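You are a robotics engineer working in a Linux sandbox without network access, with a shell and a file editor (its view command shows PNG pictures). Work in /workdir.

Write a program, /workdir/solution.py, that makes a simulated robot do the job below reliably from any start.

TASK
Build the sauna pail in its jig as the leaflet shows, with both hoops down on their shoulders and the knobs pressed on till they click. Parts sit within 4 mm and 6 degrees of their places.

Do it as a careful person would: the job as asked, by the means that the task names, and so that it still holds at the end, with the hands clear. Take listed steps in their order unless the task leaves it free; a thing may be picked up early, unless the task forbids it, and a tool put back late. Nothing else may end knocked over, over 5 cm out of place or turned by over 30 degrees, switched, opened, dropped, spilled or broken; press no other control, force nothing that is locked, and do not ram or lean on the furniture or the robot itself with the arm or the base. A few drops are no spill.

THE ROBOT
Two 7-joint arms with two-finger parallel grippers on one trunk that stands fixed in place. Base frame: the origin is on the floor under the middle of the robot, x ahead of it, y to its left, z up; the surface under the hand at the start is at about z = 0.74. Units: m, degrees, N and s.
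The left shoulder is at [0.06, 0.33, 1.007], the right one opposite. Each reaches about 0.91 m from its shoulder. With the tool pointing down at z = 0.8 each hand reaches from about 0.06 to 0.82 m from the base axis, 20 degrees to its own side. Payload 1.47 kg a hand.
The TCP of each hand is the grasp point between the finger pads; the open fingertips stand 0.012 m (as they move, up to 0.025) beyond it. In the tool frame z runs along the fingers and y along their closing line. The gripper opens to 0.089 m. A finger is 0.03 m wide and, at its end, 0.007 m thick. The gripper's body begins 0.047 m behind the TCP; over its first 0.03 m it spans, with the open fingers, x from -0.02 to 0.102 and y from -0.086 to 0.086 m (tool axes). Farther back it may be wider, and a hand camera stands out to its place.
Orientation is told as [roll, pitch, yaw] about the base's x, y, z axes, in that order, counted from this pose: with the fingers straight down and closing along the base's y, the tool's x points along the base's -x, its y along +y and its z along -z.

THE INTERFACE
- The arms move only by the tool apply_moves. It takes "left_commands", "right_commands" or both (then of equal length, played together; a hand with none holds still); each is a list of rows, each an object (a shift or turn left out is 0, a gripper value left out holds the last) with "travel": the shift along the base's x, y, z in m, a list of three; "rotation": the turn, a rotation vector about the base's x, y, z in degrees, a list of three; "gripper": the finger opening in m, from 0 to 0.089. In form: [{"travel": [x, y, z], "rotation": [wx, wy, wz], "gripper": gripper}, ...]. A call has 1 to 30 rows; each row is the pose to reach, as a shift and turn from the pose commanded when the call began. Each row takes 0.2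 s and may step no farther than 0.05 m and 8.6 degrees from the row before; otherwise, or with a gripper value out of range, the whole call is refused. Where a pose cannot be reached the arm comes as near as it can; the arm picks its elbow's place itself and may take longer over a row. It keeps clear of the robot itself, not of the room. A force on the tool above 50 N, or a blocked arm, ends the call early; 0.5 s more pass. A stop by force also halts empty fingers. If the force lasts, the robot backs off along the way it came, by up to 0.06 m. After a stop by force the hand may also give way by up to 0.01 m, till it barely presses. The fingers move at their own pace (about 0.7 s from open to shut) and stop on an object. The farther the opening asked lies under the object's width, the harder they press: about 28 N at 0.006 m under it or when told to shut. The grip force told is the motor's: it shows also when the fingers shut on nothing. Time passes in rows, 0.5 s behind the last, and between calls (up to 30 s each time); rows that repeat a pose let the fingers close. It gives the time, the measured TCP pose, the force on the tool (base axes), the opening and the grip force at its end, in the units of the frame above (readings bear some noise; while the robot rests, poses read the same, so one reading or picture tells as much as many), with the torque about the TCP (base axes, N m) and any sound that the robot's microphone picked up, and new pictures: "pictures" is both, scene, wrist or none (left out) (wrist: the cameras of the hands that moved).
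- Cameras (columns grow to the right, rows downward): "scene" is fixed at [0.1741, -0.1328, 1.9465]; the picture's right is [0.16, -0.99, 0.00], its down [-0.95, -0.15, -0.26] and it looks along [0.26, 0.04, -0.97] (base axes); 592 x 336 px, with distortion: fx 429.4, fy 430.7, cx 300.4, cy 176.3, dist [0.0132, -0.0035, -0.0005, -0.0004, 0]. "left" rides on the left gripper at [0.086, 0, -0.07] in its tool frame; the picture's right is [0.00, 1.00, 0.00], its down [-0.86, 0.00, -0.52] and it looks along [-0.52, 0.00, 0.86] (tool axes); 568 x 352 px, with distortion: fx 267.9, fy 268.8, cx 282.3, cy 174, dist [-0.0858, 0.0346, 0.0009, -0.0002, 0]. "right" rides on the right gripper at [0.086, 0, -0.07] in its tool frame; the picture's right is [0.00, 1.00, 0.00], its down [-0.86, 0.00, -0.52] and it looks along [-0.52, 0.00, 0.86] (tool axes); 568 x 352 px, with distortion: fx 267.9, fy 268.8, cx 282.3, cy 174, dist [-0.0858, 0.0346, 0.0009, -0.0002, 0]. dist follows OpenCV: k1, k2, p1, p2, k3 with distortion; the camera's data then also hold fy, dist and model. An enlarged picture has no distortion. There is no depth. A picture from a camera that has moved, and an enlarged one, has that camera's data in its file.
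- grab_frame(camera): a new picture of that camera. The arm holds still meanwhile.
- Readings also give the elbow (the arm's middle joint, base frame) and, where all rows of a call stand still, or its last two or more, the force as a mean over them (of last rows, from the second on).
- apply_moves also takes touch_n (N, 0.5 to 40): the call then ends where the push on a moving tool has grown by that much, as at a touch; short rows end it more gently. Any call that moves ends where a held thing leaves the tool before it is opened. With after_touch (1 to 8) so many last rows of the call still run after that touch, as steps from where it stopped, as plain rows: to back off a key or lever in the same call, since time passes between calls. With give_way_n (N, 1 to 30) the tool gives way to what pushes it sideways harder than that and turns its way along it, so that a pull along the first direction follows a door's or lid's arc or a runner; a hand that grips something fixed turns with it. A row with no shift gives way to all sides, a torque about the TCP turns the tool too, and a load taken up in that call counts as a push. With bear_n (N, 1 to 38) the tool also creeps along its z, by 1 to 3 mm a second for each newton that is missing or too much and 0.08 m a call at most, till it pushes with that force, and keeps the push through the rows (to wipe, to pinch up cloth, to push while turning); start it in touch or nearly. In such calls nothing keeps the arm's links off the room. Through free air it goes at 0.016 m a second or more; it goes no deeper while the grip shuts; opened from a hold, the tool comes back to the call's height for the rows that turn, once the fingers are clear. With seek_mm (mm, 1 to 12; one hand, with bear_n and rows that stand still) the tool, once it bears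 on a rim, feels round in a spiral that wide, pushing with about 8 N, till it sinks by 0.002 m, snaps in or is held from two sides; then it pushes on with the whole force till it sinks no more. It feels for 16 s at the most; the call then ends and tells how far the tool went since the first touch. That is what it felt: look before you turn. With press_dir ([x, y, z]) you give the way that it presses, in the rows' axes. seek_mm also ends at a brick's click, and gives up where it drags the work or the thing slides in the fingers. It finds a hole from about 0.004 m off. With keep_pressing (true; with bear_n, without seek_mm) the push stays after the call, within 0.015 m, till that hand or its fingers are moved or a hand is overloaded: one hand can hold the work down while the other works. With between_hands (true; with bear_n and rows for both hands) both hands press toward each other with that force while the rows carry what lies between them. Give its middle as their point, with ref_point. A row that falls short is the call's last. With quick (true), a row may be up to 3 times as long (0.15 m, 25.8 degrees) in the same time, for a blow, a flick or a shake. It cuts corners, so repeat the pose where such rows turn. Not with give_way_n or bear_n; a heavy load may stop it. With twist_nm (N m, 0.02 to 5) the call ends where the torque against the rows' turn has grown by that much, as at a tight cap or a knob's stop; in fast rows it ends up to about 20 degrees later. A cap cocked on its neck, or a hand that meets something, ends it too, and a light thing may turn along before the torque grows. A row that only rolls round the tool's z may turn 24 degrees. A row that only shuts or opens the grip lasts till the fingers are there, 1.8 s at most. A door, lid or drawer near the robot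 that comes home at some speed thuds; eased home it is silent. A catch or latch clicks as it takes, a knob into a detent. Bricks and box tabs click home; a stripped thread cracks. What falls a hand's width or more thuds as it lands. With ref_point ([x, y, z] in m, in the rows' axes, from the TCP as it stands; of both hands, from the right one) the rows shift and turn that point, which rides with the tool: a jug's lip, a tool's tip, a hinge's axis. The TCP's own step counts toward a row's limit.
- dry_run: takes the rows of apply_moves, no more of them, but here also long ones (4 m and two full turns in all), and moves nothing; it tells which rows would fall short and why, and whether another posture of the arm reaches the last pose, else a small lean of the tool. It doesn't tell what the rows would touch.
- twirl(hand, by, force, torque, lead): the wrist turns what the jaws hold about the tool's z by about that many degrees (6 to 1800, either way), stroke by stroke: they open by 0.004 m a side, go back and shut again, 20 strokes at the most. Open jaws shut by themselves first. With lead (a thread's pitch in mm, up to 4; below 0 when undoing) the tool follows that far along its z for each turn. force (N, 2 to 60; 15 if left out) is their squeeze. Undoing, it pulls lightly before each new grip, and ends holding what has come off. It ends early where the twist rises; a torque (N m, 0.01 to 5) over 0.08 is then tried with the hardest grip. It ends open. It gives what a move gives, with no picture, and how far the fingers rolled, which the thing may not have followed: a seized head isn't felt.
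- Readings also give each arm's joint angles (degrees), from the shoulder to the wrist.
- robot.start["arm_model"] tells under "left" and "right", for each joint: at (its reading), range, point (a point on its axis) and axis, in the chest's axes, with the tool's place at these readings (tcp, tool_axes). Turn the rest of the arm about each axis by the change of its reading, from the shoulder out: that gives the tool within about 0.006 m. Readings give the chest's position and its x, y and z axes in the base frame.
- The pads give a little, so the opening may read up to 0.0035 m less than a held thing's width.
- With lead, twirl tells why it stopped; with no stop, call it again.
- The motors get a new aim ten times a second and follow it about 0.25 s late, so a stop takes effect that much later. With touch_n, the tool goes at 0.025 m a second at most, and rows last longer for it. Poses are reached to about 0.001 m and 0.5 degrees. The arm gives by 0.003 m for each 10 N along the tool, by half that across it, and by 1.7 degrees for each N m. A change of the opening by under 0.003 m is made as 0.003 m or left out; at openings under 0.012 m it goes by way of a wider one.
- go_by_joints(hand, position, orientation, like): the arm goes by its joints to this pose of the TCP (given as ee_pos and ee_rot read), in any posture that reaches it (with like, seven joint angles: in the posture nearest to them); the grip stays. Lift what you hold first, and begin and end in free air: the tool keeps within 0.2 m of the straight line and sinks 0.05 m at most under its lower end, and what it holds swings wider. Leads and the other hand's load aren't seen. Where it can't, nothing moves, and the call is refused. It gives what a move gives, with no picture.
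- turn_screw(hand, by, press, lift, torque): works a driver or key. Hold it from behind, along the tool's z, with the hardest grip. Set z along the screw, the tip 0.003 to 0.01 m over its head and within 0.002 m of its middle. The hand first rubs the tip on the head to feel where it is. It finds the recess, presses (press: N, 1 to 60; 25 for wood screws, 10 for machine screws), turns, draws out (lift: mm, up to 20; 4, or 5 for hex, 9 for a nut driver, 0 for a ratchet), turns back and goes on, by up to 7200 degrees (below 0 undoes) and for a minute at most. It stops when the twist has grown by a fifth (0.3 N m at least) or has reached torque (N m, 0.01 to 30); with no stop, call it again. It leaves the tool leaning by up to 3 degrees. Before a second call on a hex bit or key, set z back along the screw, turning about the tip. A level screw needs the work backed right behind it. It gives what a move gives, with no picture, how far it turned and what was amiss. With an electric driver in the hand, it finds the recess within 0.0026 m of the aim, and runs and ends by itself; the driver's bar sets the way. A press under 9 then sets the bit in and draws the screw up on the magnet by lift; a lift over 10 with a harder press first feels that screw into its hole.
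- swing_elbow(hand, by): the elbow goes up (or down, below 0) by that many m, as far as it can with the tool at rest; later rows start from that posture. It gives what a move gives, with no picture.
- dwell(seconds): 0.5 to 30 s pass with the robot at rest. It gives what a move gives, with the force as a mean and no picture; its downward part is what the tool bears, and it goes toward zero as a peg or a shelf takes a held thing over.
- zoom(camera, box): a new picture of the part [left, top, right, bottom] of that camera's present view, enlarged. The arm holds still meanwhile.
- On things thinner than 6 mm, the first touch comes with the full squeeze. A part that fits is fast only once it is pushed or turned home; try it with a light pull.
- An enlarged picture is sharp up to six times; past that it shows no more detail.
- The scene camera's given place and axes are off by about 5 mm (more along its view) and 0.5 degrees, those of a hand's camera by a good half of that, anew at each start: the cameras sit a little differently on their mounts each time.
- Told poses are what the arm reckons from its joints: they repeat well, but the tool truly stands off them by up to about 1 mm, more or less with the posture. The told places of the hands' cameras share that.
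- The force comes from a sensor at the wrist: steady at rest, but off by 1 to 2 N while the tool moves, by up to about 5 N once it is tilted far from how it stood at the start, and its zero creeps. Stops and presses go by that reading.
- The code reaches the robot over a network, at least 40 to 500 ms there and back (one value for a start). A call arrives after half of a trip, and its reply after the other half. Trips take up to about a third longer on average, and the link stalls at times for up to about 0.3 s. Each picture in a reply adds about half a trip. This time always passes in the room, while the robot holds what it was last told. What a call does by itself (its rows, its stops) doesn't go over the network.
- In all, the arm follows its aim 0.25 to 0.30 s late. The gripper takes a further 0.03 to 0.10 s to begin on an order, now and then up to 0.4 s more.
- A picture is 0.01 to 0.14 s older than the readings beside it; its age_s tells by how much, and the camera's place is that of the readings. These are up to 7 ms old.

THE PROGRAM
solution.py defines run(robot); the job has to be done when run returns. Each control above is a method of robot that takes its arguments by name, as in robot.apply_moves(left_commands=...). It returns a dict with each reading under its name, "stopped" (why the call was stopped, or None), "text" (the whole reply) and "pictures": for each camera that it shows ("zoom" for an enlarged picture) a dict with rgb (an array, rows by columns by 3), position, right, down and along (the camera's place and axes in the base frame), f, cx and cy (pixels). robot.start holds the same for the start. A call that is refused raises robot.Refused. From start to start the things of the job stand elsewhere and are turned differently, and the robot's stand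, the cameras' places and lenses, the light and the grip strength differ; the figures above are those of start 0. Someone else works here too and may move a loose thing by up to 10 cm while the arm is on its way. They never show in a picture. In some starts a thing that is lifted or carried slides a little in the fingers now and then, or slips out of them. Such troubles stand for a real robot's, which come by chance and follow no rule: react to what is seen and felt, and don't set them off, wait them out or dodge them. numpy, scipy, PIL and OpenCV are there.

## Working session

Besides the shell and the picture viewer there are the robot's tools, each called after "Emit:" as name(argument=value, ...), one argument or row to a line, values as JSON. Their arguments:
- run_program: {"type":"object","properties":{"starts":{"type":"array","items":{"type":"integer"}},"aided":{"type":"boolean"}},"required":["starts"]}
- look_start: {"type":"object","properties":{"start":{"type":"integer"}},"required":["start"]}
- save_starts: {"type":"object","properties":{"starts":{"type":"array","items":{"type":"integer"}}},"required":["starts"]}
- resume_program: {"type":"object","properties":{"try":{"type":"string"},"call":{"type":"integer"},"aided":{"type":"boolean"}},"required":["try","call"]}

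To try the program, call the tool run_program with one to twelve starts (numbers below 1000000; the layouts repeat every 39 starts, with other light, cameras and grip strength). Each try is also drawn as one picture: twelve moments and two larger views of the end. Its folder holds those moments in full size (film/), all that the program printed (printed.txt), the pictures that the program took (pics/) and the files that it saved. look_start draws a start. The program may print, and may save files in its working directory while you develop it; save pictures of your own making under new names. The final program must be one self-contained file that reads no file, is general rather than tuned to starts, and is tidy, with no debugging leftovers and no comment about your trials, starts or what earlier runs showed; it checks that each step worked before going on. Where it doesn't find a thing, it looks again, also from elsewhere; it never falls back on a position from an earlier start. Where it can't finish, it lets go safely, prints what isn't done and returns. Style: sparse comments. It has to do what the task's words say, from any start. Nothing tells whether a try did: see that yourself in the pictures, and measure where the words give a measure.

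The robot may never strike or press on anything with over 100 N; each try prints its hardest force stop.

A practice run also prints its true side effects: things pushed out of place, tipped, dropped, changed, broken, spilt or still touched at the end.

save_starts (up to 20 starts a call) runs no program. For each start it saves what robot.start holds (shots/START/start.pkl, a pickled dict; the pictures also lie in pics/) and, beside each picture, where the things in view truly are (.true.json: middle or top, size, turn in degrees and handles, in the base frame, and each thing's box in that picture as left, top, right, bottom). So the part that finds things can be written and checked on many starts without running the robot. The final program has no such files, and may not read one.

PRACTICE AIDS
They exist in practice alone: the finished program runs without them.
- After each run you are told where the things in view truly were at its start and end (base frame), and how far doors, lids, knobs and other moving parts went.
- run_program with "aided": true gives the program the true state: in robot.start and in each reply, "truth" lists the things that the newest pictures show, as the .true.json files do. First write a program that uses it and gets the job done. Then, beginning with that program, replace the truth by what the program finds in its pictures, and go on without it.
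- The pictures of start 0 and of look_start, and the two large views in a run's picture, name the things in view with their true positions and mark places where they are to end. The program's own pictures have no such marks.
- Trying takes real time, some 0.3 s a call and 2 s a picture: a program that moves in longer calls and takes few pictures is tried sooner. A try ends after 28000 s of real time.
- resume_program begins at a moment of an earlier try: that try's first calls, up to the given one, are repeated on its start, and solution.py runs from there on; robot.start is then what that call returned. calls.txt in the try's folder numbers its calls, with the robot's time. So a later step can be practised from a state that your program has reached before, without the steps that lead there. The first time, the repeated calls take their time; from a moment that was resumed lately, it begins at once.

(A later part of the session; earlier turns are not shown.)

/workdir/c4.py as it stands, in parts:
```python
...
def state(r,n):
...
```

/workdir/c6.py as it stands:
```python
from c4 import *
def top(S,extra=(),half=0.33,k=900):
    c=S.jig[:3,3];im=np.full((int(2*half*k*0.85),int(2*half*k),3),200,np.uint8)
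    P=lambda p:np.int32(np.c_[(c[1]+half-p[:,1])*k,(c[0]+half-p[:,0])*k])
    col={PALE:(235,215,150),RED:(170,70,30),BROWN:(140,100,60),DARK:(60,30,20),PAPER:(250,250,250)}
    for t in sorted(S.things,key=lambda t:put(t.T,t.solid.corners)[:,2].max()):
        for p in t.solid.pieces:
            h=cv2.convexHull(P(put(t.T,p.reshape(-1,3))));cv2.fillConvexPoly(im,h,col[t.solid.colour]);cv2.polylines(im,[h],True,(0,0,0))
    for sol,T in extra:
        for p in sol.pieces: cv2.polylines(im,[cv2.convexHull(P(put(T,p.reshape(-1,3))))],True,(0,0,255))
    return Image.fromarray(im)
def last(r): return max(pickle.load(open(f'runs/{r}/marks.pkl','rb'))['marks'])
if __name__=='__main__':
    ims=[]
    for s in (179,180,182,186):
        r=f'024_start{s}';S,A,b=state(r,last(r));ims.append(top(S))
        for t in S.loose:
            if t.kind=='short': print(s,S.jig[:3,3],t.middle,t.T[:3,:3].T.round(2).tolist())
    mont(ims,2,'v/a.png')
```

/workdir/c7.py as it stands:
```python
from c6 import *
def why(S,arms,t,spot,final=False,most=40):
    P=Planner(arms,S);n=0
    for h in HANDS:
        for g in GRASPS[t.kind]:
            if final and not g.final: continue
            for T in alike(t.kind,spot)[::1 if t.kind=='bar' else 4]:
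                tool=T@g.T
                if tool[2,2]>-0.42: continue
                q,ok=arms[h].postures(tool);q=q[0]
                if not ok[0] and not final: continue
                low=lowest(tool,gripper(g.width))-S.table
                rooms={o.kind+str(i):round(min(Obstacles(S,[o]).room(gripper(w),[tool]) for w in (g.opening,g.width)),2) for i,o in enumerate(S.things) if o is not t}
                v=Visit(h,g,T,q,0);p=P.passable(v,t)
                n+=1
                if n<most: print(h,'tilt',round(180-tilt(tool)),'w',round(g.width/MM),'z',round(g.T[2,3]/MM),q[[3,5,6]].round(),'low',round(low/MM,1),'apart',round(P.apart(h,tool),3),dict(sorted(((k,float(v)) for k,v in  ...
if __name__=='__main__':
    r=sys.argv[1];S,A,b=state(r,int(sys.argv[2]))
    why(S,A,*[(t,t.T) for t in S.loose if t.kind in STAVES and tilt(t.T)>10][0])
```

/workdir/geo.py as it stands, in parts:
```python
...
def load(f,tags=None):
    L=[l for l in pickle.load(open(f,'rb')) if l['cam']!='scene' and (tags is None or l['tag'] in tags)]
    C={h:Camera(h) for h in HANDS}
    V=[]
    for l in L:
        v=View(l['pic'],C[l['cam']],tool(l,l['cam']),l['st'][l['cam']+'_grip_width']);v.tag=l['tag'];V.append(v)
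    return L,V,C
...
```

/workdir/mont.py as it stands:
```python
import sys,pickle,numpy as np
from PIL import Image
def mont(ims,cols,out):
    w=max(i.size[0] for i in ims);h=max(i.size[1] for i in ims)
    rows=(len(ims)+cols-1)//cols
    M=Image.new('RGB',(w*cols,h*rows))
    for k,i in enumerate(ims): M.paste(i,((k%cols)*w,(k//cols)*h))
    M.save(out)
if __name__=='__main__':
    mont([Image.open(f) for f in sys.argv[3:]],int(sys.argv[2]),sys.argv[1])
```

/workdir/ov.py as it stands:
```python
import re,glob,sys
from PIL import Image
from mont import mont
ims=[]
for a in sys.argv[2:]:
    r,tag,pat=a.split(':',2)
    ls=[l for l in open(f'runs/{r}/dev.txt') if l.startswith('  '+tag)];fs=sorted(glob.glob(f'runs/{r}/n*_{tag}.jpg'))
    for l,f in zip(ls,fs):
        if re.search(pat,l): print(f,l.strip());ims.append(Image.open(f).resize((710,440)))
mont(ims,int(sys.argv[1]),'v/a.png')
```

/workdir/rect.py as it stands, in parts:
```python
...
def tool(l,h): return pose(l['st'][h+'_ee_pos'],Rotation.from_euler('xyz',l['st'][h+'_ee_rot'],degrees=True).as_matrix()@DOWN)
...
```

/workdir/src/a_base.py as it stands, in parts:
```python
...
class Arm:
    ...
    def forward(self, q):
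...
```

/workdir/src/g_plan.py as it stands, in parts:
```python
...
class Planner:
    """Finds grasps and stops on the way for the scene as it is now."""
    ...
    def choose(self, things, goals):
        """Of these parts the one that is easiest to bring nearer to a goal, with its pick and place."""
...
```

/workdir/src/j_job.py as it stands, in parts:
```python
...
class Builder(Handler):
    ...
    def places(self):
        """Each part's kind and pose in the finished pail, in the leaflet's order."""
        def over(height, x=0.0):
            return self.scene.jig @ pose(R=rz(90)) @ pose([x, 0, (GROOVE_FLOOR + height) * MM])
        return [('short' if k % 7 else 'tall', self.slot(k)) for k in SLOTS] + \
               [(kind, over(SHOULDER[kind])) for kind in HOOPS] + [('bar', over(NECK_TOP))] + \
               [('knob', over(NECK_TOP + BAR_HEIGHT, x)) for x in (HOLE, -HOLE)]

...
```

```bash
cd /workdir && python - <<'E'
from c7 import *
np.set_printoptions(precision=3)
S,A,b=state('024_start186',614)
k,T=b.places()[len(S.built)]
st,th,pk,pl=Planner(A,S).choose([t for t in S.loose if t.kind==k],[T])
print(pk.hand,pk.q,pk.empty[1],[c[:3,3] for c in pk.empty[0]],pk.tool[:3,:3].T)
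print(A[pk.hand].forward(pk.empty[1])[1][0])
D=pickle.load(open('/workdir/runs/024_start186/marks.pkl','rb'))
for n,k,a,t in D['texts']:
    if 614<=n<=622 and k=='go_by_joints': print(n,a['hand'],{x:[round(v,2) for v in y] for x,y in a.items() if x in('like','position')})
E
sed -n '/^@443/,/^@614/p' runs/024_start186/dev.txt | cut -c1-120; python ov.py 2 '024_start186:target:XXX' 2>/dev/null; grep -n -A32 "stops 1" runs/024_start173/dev.txt | grep -v -E "grip|placed" | cut -c1-140 | head -60
```

```text
right [ 93.094   7.156   0.    165.793 -84.464  59.503 161.008] [113.864 -30.864   0.    148.715 -52.71   92.61  114.118] [array([ 0.222, -0.107,  0.769]), array([ 0.179, -0.108,  0.795]), array([ 0.179, -0.108,  1.03 ]), array([ 0.153, -0.048,  1.03 ])] [[ 0.499  0.203  0.843]
 [ 0.126 -0.979  0.161]
 [ 0.857  0.026 -0.514]]
[[ 0.06  -0.33   1.007]
 [ 0.06  -0.33   1.007]
 [ 0.121 -0.467  1.258]
 [ 0.103 -0.426  1.285]
 [-0.035 -0.116  1.194]
 [-0.035 -0.116  1.194]
 [ 0.025 -0.052  1.107]]
616 right {'position': [0.21, -0.02, 1.05], 'like': [77.96, -16.56, 4.15, 122.31, -25.1, 89.37, 130.46]}
618 right {'position': [0.18, -0.04, 1.05], 'like': [94.23, -24.09, 3.6, 134.13, -38.46, 92.19, 120.77]}
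620 right {'position': [0.17, -0.05, 1.05], 'like': [101.92, -27.99, 3.6, 140.42, -45.08, 92.99, 115.92]}
@443  short stops 1 left [0.242 0.278 0.802] tilt 0 tool 30 30 w 0.0356 0.3 0.3 to [ 0.47  -0.155  0.75 ]
  pick 0.62 1.0 [0.0004 0.236 ]
  grip 0.0352 [ 1.4  -0.06  0.21] [0.0011 0.252 ]
  held 0.44 0 [-1.1  0.   0. ] [-0.1 -0.4 -0.4]
  target 0.61 [-0.7 -0.1  0. ]
  lower False [0.1 0.9 1. ]
  lower True [-0.2  0.7 21.6]
  lower True [ 0.1 -0.3 21.2]
  lower True [-0.5 -0.3 22.9]
  held 0.42 0 [-0.4  0.   0.2] [-0.1 -0.  -0.3]
  target 0.6 [-0.6  0.1  0. ]
  lower False [-1.  -0.4  0.8]
  lower True [-0.3 -0.3 21.6]
  lower True [-1.1 -0.1 21.5]
  lower True [ 1.   0.5 21.3]
  held 0.42 0 [-0.2  0.  -0. ] [-0.   0.7 -0.4]
  target 0.58 [-0.5  0.1  0. ]
  lower False [-0.2 -0.1  0.2]
  lower True [-0.4  0.7 21.2]
Looking again: a stave would not go in.
  lower True [-0.7 -0.   7.3]
@504 stock stock 12 built; missing [] [('short', [0.295, -0.1, 0.751], 89, 0.5, 2.99)]
@555  short stops 1 left [0.242 0.277 0.802] tilt 0 tool 30 30 w 0.0356 0.3 0.3 to [ 0.315 -0.156  0.75 ]
  pick 0.56 0.98 [0.0008 0.0672]
  grip 0.0352 [ 1.45 -0.17  0.54] [0.0006 0.4299]
  held 0.48 0 [ 0.3 -0.2 -0.7] [ 0.1 -0.5 -0.2]
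  target 0.6 [-0.8  0.1  0. ]
  lower False [-0.   0.4 -0.1]
  lower True [ 0.4 -0.5  7. ]
  lower True [0.4 0.3 9.1]
@584  short stops 0 right [ 0.322 -0.156  0.813] tilt 0 tool 2 2 w 0.0116 0.0 0.0 to [0.363 0.035 0.75 ]
  pick 0.36 1.66 [0.0005 1.0704]
  grip 0.0112 [ 0.1   0.11 -0.06] [0.0009 0.1347]
  held 0.43 0 [0.5 0.  0.8] [-0.6  0.4  0.3]
  target 0.43 [-0.2  0.1 -0. ]
  lower False [-0.2 -0.1  0.1]
  lower True [-0.3  0.5  4.8]
  placed 0.4 [-1.1 -0.2 -0. ] [-0.6  0.5  0.5]
@614  short stops 1 right [ 0.295 -0.1    0.751] tilt 89 tool 59 30 w 0.0339 2.4 0.3 to [0.516 0.195 0.75 ]
15:@177  tall stops 1 right [ 0.478 -0.336  0.749] tilt 88 tool 58 30 w 0.0362 2.0 0.3 to [0.527 0.145 0.75 ]
16-  pick 0.78 3.04 [0.0015 0.5987]
18-  held 0.64 0 [-0.9 -0.   0.2] [ 0.2  0.7 -0.3]
19-  target 0.65 [-2.2  0.7  0. ]
20-  lower False [ 1.  -0.2 -0. ]
21-  lower True [-0.7 -0.1  5.9]
22-  lower False [-1.  -0.6  7.9]
23-@206  tall stops 0 left [0.52  0.145 0.85 ] tilt 0 tool 0 0 w 0.009000000000000001 0.0 0.0 to [ 0.58  -0.099  0.75 ]
24-  pick 0.57 1.95 [0.0021 3.6206]
26-  held 0.59 2 [-1.5  0.  -0. ] [ 0.6 -3.6  0. ]
27-  target 0.67 [-1.  -0.4 -0. ]
28-  lower False [ 0.  -1.2 -0.1]
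29-  lower False [ 0.8 -0.1  1.9]
31-@237  short stops 0 left [0.473 0.016 0.802] tilt 0 tool 5 5 w 0.0116 0.0 4.0 to [0.609 0.032 0.75 ]
32-  pick 0.7 2.83 [0.0006 0.266 ]
34-  held 0.71 0 [-0.6  0.1 -1.1] [ 0.5 -0.4 -0.1]
35-  target 0.7 [-0.3  0.1  0. ]
36-  lower False [-0.4 -0.4 -0.7]
37-  lower True [0.4 0.2 5.1]
39-@267  short stops 0 right [0.41  0.022 0.802] tilt 0 tool 10 10 w 0.0116 0.0 2.7 to [ 0.61  -0.092  0.75 ]
40-  pick 0.63 2.29 [0.0015 0.3986]
42-  held 0.65 0 [-0.5 -0.2 -1.3] [-0.6 -1.5  0.2]
43-  target 0.66 [ 0.4  0.8 -0. ]
44-  lower False [ 0.1  0.3 -0.3]
45-  lower True [0.2 0.8 3.2]
47-@295  short stops 0 left [0.501 0.349 0.802] tilt 0 tool 2 2 w 0.0116 0.0 0.0 to [0.633 0.013 0.75 ]
--
72:@420  tall stops 1 right [ 0.521 -0.33   0.749] tilt 88 tool 46 42 w 0.0356 0.6 0.5 to [0.527 0.145 0.75 ]
73-  pick 0.8 3.04 [0.0014 1.1939]
75-  held 0.59 0 [-0.1 -0.2  1.1] [ 0.2 -0.6  0.5]
76-  target 0.59 [-1.8  0.9  0. ]
77-  lower False [ 0.1 -0.4  0.3]
78-  lower True [-0.5  0.1 19.6]
79-  lower True [-1.1 -0.6 19.6]
80-  lower True [-0.2  0.2 19.2]
81-  held 0.57 0 [ 0.1  0.1 -0.4] [0.1 0.6 0.3]
82-  target 0.61 [-1.4  0.6  0. ]
83-  lower False [ 0.1 -0.4  0.7]
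84-  lower True [ 0.1  0.6 19.7]
85-  lower True [-0.5  0.  19.9]
86-  lower True [ 0.1  0.2 21.7]
87-  held 0.57 0 [-0.3  0.   0.5] [0.2 0.1 0.2]
88-  target 0.63 [-1.   0.2  0. ]
89-  lower False [-0.4 -0.4  0.1]
90-  lower True [ 0.5  0.2 18.9]
91-Looking again: a stave would not go in.
92-  lower True [ 6.8 -0.2  0.1]
93-@480 stock stock 4 built; missing [] [('short', [0.518, 0.243, 0.746], 94, 0.61, 2.97), ('tall', [0.521, -0.332, 0.749], 88, 0.61, 3.04)]
94:@530  tall stops 1 right [ 0.521 -0.332  0.749] tilt 88 tool 46 42 w 0.0356 0.6 0.5 to [0.526 0.145 0.75 ]
95-  pick 0.8 3.04 [0.0018 0.9847]
97-  held 0.65 0 [-0.2 -0.  -0.1] [ 0.4  0.4 -0. ]
98-  target 0.64 [-1.9  0.7  0. ]
99-  lower False [-0.   0.9 -0.8]
100-  lower True [-0.4  0.1  6.1]
101-  lower False [-1.5 -1.   7.9]
102-@559  tall stops 0 left [0.52  0.145 0.85 ] tilt 0 tool 0 0 w 0.009000000000000001 0.0 0.0 to [0.579 0.039 0.75 ]
103-  pick 0.54 2.81 [0.0023 0.9531]
105-  held 0.64 0 [-0.9  0.  -0.4] [ 0.6 -0.7  0.5]
106-  target 0.66 [-0.7  1.2 -0. ]
107-  lower False [-0.4 -0.8  0.2]
```

```bash
cd /workdir && ls && wc src/*.py dev.py && cat mk.sh && cat src/a_base.py src/b_solid.py src/c_parts.py
```

```text
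both.sh
both7.sh
c1.py
c2.py
c3.py
c4.py
c5.py
c6.py
c7.py
cal.pkl
col.pkl
dev.py
devlib.py
ed.py
exp.py
feat.pkl
feat2.pkl
geo.py
jigs.pkl
mk.sh
mont.py
off3.pkl
off3b.pkl
ov.py
par.sh
pics
pl.py
rect.py
runs
sh.py
shots
solution.py
src
st.py
start0
t1.py
t10.py
t11.py
t12.py
t13.py
t14.py
t2.py
t3.py
t4.py
t5.py
t6.py
t7.py
t8.py
t9.py
train.py
tx.py
v
x1.py
   154    686   5225 src/a_base.py
    98    571   4416 src/b_solid.py
    77    575   3980 src/c_parts.py
    51    384   2985 src/c_tints.py
   259   1577  13092 src/d_view.py
   431   2815  23599 src/e_scene.py
   134    660   5945 src/f_rig.py
   305   2191  16818 src/g_plan.py
   140    767   6898 src/h_look.py
   208   1240  11158 src/i_hand.py
   288   1705  15070 src/j_job.py
    64    179   3292 dev.py
  2209  13350 112478 total
cd /workdir; cat src/*.py dev.py $1 > solution.py; python -c "import solution"
"""Builds the stave pail in its jig: staves, two hoops, handle bar and knobs, in the leaflet's order."""
import contextlib
import functools
import itertools

import cv2
import numpy as np
from scipy import ndimage
from scipy.spatial import ConvexHull, cKDTree
from scipy.spatial.transform import Rotation

HANDS = ('left', 'right')
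UP = np.array([0.0, 0.0, 1.0])
MM = 1e-3
TABLE = 0.74


class Mishap(Exception):
    """A step went wrong; the table needs a new look."""


# ---------------------------------------------------------------- poses

def unit(v):
    v = np.asarray(v, float)
    return v / np.maximum(np.linalg.norm(v, axis=-1, keepdims=True), 1e-12)


def turn(vector):
    """Rotation matrix of a rotation vector in degrees."""
    return cv2.Rodrigues(np.radians(np.asarray(vector, float)))[0]


def rx(a):
    return turn([a, 0, 0])


def ry(a):
    return turn([0, a, 0])


def rz(a):
    return turn([0, 0, a])


def rotvec(R):
    return Rotation.from_matrix(R).as_rotvec(degrees=True)


def pose(p=(0, 0, 0), R=None):
    T = np.eye(4)
    T[:3, 3] = p
    if R is not None:
        T[:3, :3] = R
    return T


def inv(T):
    return pose(-T[:3, :3].T @ T[:3, 3], T[:3, :3].T)


def put(T, points):
    return np.asarray(points) @ T[:3, :3].T + T[:3, 3]


def shifted(T, d):
    return pose(T[:3, 3] + d, T[:3, :3])


def gap(A, B):
    """Distance and angle between two poses."""
    return np.linalg.norm(A[:3, 3] - B[:3, 3]), np.linalg.norm(rotvec(A[:3, :3] @ B[:3, :3].T))


def blend(A, B, s):
    w = rotvec(B[:3, :3] @ A[:3, :3].T)
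    return pose(A[:3, 3] + s * (B[:3, 3] - A[:3, 3]), turn(s * w) @ A[:3, :3])


def heading(v):
    return np.degrees(np.arctan2(v[1], v[0]))


def wrap(a, period=360.0):
    return (a + period / 2) % period - period / 2


DOWN = np.diag([-1.0, 1.0, -1.0])
MOUNT = pose([0.086, 0, -0.07], ry(-31.2) @ rz(90))


# ---------------------------------------------------------------- arm model

class Arm:
    """Forward and inverse kinematics, for many postures at once."""

    def __init__(self, start, hand):
        m = start['arm_model'][hand]
        chest = pose(start['chest position'], np.array(start['chest axes']).T)
        self.at = np.array(m['at'])
        self.range = np.array(m['range'])
        self.point = put(chest, m['point'])
        self.axis = unit(np.array(m['axis']) @ chest[:3, :3].T)
        self.tool = chest @ pose(m['tcp'], Rotation.from_matrix(np.array(m['tool_axes']).T).as_matrix())
        self.cross = np.array([np.cross(np.eye(3), a) for a in self.axis])
        self.sign = np.sign(self.axis[0, 2])

    def forward(self, q):
        q = np.radians(np.atleast_2d(q) - self.at)
        n = len(q)
        R, t = np.tile(np.eye(3), (n, 1, 1)), np.zeros((n, 3))
        points, axes = np.empty((n, 7, 3)), np.empty((n, 7, 3))
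        for j, K in enumerate(self.cross):
            points[:, j], axes[:, j] = R @ self.point[j] + t, R @ self.axis[j]
            R = R @ (np.eye(3) + np.sin(q[:, j, None, None]) * K + (1 - np.cos(q[:, j, None, None])) * (K @ K))
            t = points[:, j] - R @ self.point[j]
        T = np.tile(np.eye(4), (n, 1, 1))
        T[:, :3, :3], T[:, :3, 3] = R @ self.tool[:3, :3], R @ self.tool[:3, 3] + t
        return T, points, axes

    def inverse(self, goals, q, steps=25, stiff=0.0):
        """Postures near q for these tool poses, and which were reached. The third joint moves only by `stiff`."""
        goals = np.reshape(goals, (-1, 4, 4))
        q = np.array(np.broadcast_to(q, (len(goals), 7)), float)
        weight = np.array([1, 1, stiff, 1, 1, 1, 1.0])
        for _ in range(steps):
            T, points, axes = self.forward(q)
            w = Rotation.from_matrix(goals[:, :3, :3] @ T[:, :3, :3].transpose(0, 2, 1)).as_rotvec()
            error = np.c_[goals[:, :3, 3] - T[:, :3, 3], 0.3 * w]
            miss = np.linalg.norm(error, axis=1)
            if miss.max() < 1e-4:
                break
            J = np.concatenate([np.cross(axes, T[:, None, :3, 3] - points), 0.3 * axes], 2) * weight[:, None]
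            dq = (J @ np.linalg.solve(J.transpose(0, 2, 1) @ J + 1e-4 * np.eye(6), error[..., None]))[..., 0] * weight
            q += np.degrees(dq * np.minimum(1, 0.5 / (np.abs(dq).max(1, keepdims=True) + 1e-9)))
            q[:, [1, 3]] = np.clip(q[:, [1, 3]], self.range[[1, 3], 0], self.range[[1, 3], 1])
        return q, miss < 1e-3

    def slack(self, q):
        return np.minimum(q - self.range[:, 0], self.range[:, 1] - q).min(-1)

    def postures(self, goals, swivel=0.0):
        """Elbow-up postures with the third joint at `swivel`."""
        goals = np.reshape(goals, (-1, 4, 4))
        wrist = goals[:, :3, 3] - 0.25 * goals[:, :3, 2] - self.point[0]
        q = np.tile([0, 0, 0, 100, 0, 80, 0.0], (len(goals), 1))
        q[:, 2] = swivel
        q[:, 0] = self.sign * np.degrees(np.arctan2(wrist[:, 1], wrist[:, 0])) - q[:, 2]
        T, _, axes = self.forward(q)
        w = Rotation.from_matrix(goals[:, :3, :3] @ T[:, :3, :3].transpose(0, 2, 1)).as_rotvec(degrees=True)
        q[:, 6] = (w * axes[:, 6]).sum(1)
        q, ok = self.inverse(goals, q)
        q[:, [0, 4, 6]] = wrap(q[:, [0, 4, 6]])
        return q, ok & (self.slack(q) > 4)


# ---------------------------------------------------------------- solids

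FELT, PALE, BROWN, RED, DARK, PAPER, COPPER, PINE = range(8)


class Solid:
    """Convex pieces, each spanned by a lower and an upper ring of corners (mm, counter-clockwise)."""

    def __init__(self, pieces, colour, spacing=4.0, sheen=None):
        self.colour, self.sheen = colour, sheen or colour
        self.pieces = [np.array(p, float) * MM for p in pieces]
        self.corners = np.concatenate([p.reshape(-1, 3) for p in self.pieces])
        self.middle = (self.corners.min(0) + self.corners.max(0)) / 2
        self.radius = np.linalg.norm(self.corners - self.middle, axis=1).max()
        self.planes = np.tile([0, 0, 0, -1.0], (len(pieces), max(p.shape[1] for p in self.pieces) + 2, 1))
        edges, skin = [], []
        for planes, (low, high) in zip(self.planes, self.pieces):
            low2, high2 = np.roll(low, -1, 0), np.roll(high, -1, 0)
            side = unit(np.cross(high2 - low, high - low2))
            cap = unit(np.cross(low - low.mean(0), low2 - low.mean(0)).sum(0))
            normals = np.r_[side, [cap, -cap]]
            planes[:len(normals)] = np.c_[normals, -(np.r_[low, high] @ normals.T).max(0)]
            for i in range(len(low)):
                edges += [(low[i], high[i], side[i], side[i - 1]), (low[i], low2[i], side[i], -cap),
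                          (high[i], high2[i], side[i], cap)]
            layers = int(np.linalg.norm(high - low, axis=1).max() / (spacing * MM)) + 2
            for s in np.linspace(0, 1, layers):
                ring = low + s * (high - low)
                skin += [spread(a, b, spacing * MM) for a, b in zip(ring, np.roll(ring, -1, 0))]
                if s in (0, 1):
                    skin += [spread(a, ring.mean(0), spacing * MM) for a in np.concatenate(skin[-len(ring):])]
        skin = np.concatenate(skin)
        self.skin = skin[np.unique(np.round(skin / (0.7 * spacing * MM)), axis=0, return_index=True)[1]]
        self.skin = np.r_[self.corners, self.skin]
        rows = []
        for a, b, n1, n2 in edges:
            rows += [(p, unit(b - a), n1, n2) for p in spread(a, b, 0.6 * spacing * MM)]
        p, t, n1, n2 = np.array(rows).transpose(1, 0, 2)
        free = (self.distance(p + 0.3 * MM * (n1 - n2)) > 0) & (self.distance(p + 0.3 * MM * (n2 - n1)) > 0)
        self.edge, self.tangent, self.n1, self.n2 = p[free], t[free], n1[free], n2[free]
        self.sharp = (self.n1 * self.n2).sum(1) < 0.7

    def core(self):
        """Points spread through the inside."""
        points = np.random.default_rng(0).uniform(self.corners.min(0), self.corners.max(0), (8000, 3))
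        return points[self.distance(points) < -0.6 * MM][:180]

    def distance(self, points):
        """Signed distance, somewhat short near corners."""
        return (self.planes[..., :3] @ points.T + self.planes[..., 3:]).max(1).min(0)

    def hides(self, eye, points):
        """Which points lie behind this solid, as seen from the eye."""
        normals = self.planes[..., :3].transpose(1, 0, 2)
        rate = normals @ (points - eye).T + 1e-15
        cut = -(normals @ eye + self.planes[..., 3].T)[..., None] / rate
        enter, leave = np.where(rate < 0, cut, 0).max(0), np.where(rate > 0, cut, 1).min(0)
        return (enter < np.minimum(leave, 1)).any(0)


def spread(a, b, step):
    n = max(1, int(round(np.linalg.norm(b - a) / step)))
    return a + (np.arange(n)[:, None] + 0.5) / n * (b - a)


def oblong(x0, x1, y0, y1, z):
    return [(x0, y0, z), (x1, y0, z), (x1, y1, z), (x0, y1, z)]


def box(x0, x1, y0, y1, z0, z1):
    return [oblong(x0, x1, y0, y1, z0), oblong(x0, x1, y0, y1, z1)]


def circle(r, z, n=20, x=0.0):
    a = np.arange(n) * 2 * np.pi / n
    return np.c_[x + r * np.cos(a), r * np.sin(a), np.full(n, z)]


def tube(inner, outer, z0, z1, n):
    rings = [(circle(inner, z, n), circle(outer, z, n)) for z in (z0, z1)]
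    return [[[a[i - 1], b[i - 1], b[i], a[i]] for a, b in rings] for i in range(n)]


class Thing:
    def __init__(self, kind, T, solid=None):
        self.kind, self.T, self.solid = kind, T, solid or SOLIDS[kind]
        self.quality = self.cover = 0.0
        self.seated = kind not in ('wide', 'narrow', 'knob')

    @property
    def middle(self):
        return put(self.T, self.solid.middle)

    def skin(self):
        return put(self.T, self.solid.skin)


# ---------------------------------------------------------------- the kit, in mm

APOTHEM = 68.7      # pail's axis to a stave's inner face, at its foot
PITCH = 360 / 14
LEAN = 1.6          # degrees by which the inner face leans inward
GROOVE_FLOOR = 10.0
RACK_FLOOR = 10.0
SHORT_HEIGHT, NECK_TOP, TALL_HEIGHT = 125.0, 175.0, 199.0
PEG_X = 0.7
SHOULDER = {'wide': 31.3, 'narrow': 95.2}
HOOP_RADIUS = {'wide': 84.85, 'narrow': 79.35}
HOOP_HEIGHT, BAR_HEIGHT, KNOB_HEIGHT = 17.0, 14.0, 18.0
RACK_SLOTS = 46.33 * np.arange(-3, 4)


def stave_pieces():
    """The origin is the middle of the inner face's lower edge; x points out of the pail."""
    def ring(z, thickness, chamfer=0.0):
        inner = APOTHEM - z * np.tan(np.radians(LEAN)) + chamfer
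        outer, half = APOTHEM + thickness - chamfer, np.pi / 14
        y = inner * np.tan(half) - 0.2 - chamfer
        arc = np.linspace(-1, 1, 5) * (half - (0.2 + chamfer) / outer)
        return [(inner - APOTHEM, y, z), (inner - APOTHEM, -y, z)] + \
               [(outer * np.cos(a) - APOTHEM, outer * np.sin(a), z) for a in arc]
    return [[ring(0.4, 17.1), ring(30, 16.2)], [ring(30, 13.65), ring(48.5, 13.65)],
            [ring(48.5, 13.65), ring(95, 10.95)], [ring(95, 8.45), ring(113.5, 8.45)],
            [ring(113.5, 8.45), ring(124.6, 6.8, 0.2)]]


def rack_pieces():
    x = np.r_[RACK_SLOTS[0] - 19.8, np.c_[RACK_SLOTS - 9.6, RACK_SLOTS + 9.6].ravel(), RACK_SLOTS[-1] + 19.8]
    return [box(x[0], x[-1], -28, 28, 0, RACK_FLOOR)] + [box(a, b, -28, 28, RACK_FLOOR, 26.6) for a, b in x.reshape(-1, 2)]


SOLIDS = {
    'short': Solid(stave_pieces(), PALE, sheen=PINE),
    'tall': Solid(stave_pieces() + [[oblong(-2.4, 4.8, -13.6, 13.6, 124.6), oblong(-4.2, 5.6, -11, 11, NECK_TOP)],
                                    [circle(4, NECK_TOP, 12, PEG_X), circle(3.9, TALL_HEIGHT - 0.4, 12, PEG_X)]], RED),
    'wide': Solid(tube(83.75, 86.0, 0, HOOP_HEIGHT, 40), RED, 5, COPPER),
    'narrow': Solid(tube(78.25, 80.5, 0, HOOP_HEIGHT, 40), RED, 5, COPPER),
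    'bar': Solid([box(-83, 83, -11, 11, 0, BAR_HEIGHT)], RED),
    'knob': Solid([[circle(11, 0), circle(11, 15)], [circle(11, 15), circle(5, KNOB_HEIGHT)]], DARK, 2.5),
    'base': Solid([[circle(70, 20, 14), circle(70, 31.6, 14)]], PALE),
    'rim': Solid(tube(86.6, 100.8, 0, 27.7, 28), BROWN, 5),
    'floor': Solid([[circle(87, 0, 28), circle(87, GROOVE_FLOOR, 28)], box(-120, 120, -11, 11, 0, 5)], BROWN, 8),
    'rack': Solid(rack_pieces(), BROWN, 5),
    'leaflet': Solid([[oblong(0, 4, -214, 214, 0), oblong(150, 154, -214, 214, 265)]], PAPER, 9),
}
SOLIDS['neck'] = Solid([piece / MM for piece in SOLIDS['tall'].pieces[5:]], RED, 2)
JIG = ('base', 'rim', 'floor')
NAMES = {'short': 'short stave', 'tall': 'tall stave', 'wide': 'wide hoop', 'narrow': 'narrow hoop',
         'bar': 'handle bar', 'knob': 'knob'}


def fingertip(opening):
    """How far the fingertips stand beyond the TCP; they swing on links of 55 mm."""
    return np.sqrt(0.055 ** 2 - (opening / 2 - 0.009) ** 2) - 0.030


@functools.cache
def gripper_solid(width):
    half, tip = width / 2, fingertip(width * MM) / MM
    swing = np.arcsin((half - 9) / 55) + np.radians(30)
    y, z = 35 + 59 * np.sin(swing), -100 + 59 * np.cos(swing)
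    knuckle = [(half, tip - 48), (10, -100), (45, -100), (y + 3, z - 3), (y, z + 3), (half + 18, tip - 46)]
    finger = [box(-15.5, 15.5, half, half + 7, tip - 48, tip), box(-10, 10, half, half + 13, tip - 50, tip - 10),
              [[(x, y, z) for y, z in knuckle] for x in (-17, 17)]]
    body = [[oblong(-38, 38, -50, 50, -150), oblong(-23, 26, -53, 53, -46)], box(-58, -30, -15, 15, -122, -85),
            box(68, 110, -14, 14, -104, -66), [oblong(25, 45, -6, 6, -135), oblong(75, 95, -6, 6, -90)],
            [circle(48, -290, 8), circle(48, -150, 8)]]
    return Solid(finger + [np.array(piece) * [-1, -1, 1] for piece in finger] + body, DARK, 25)


def gripper(opening):
    return gripper_solid(2 * round(opening / (2 * MM)))
```

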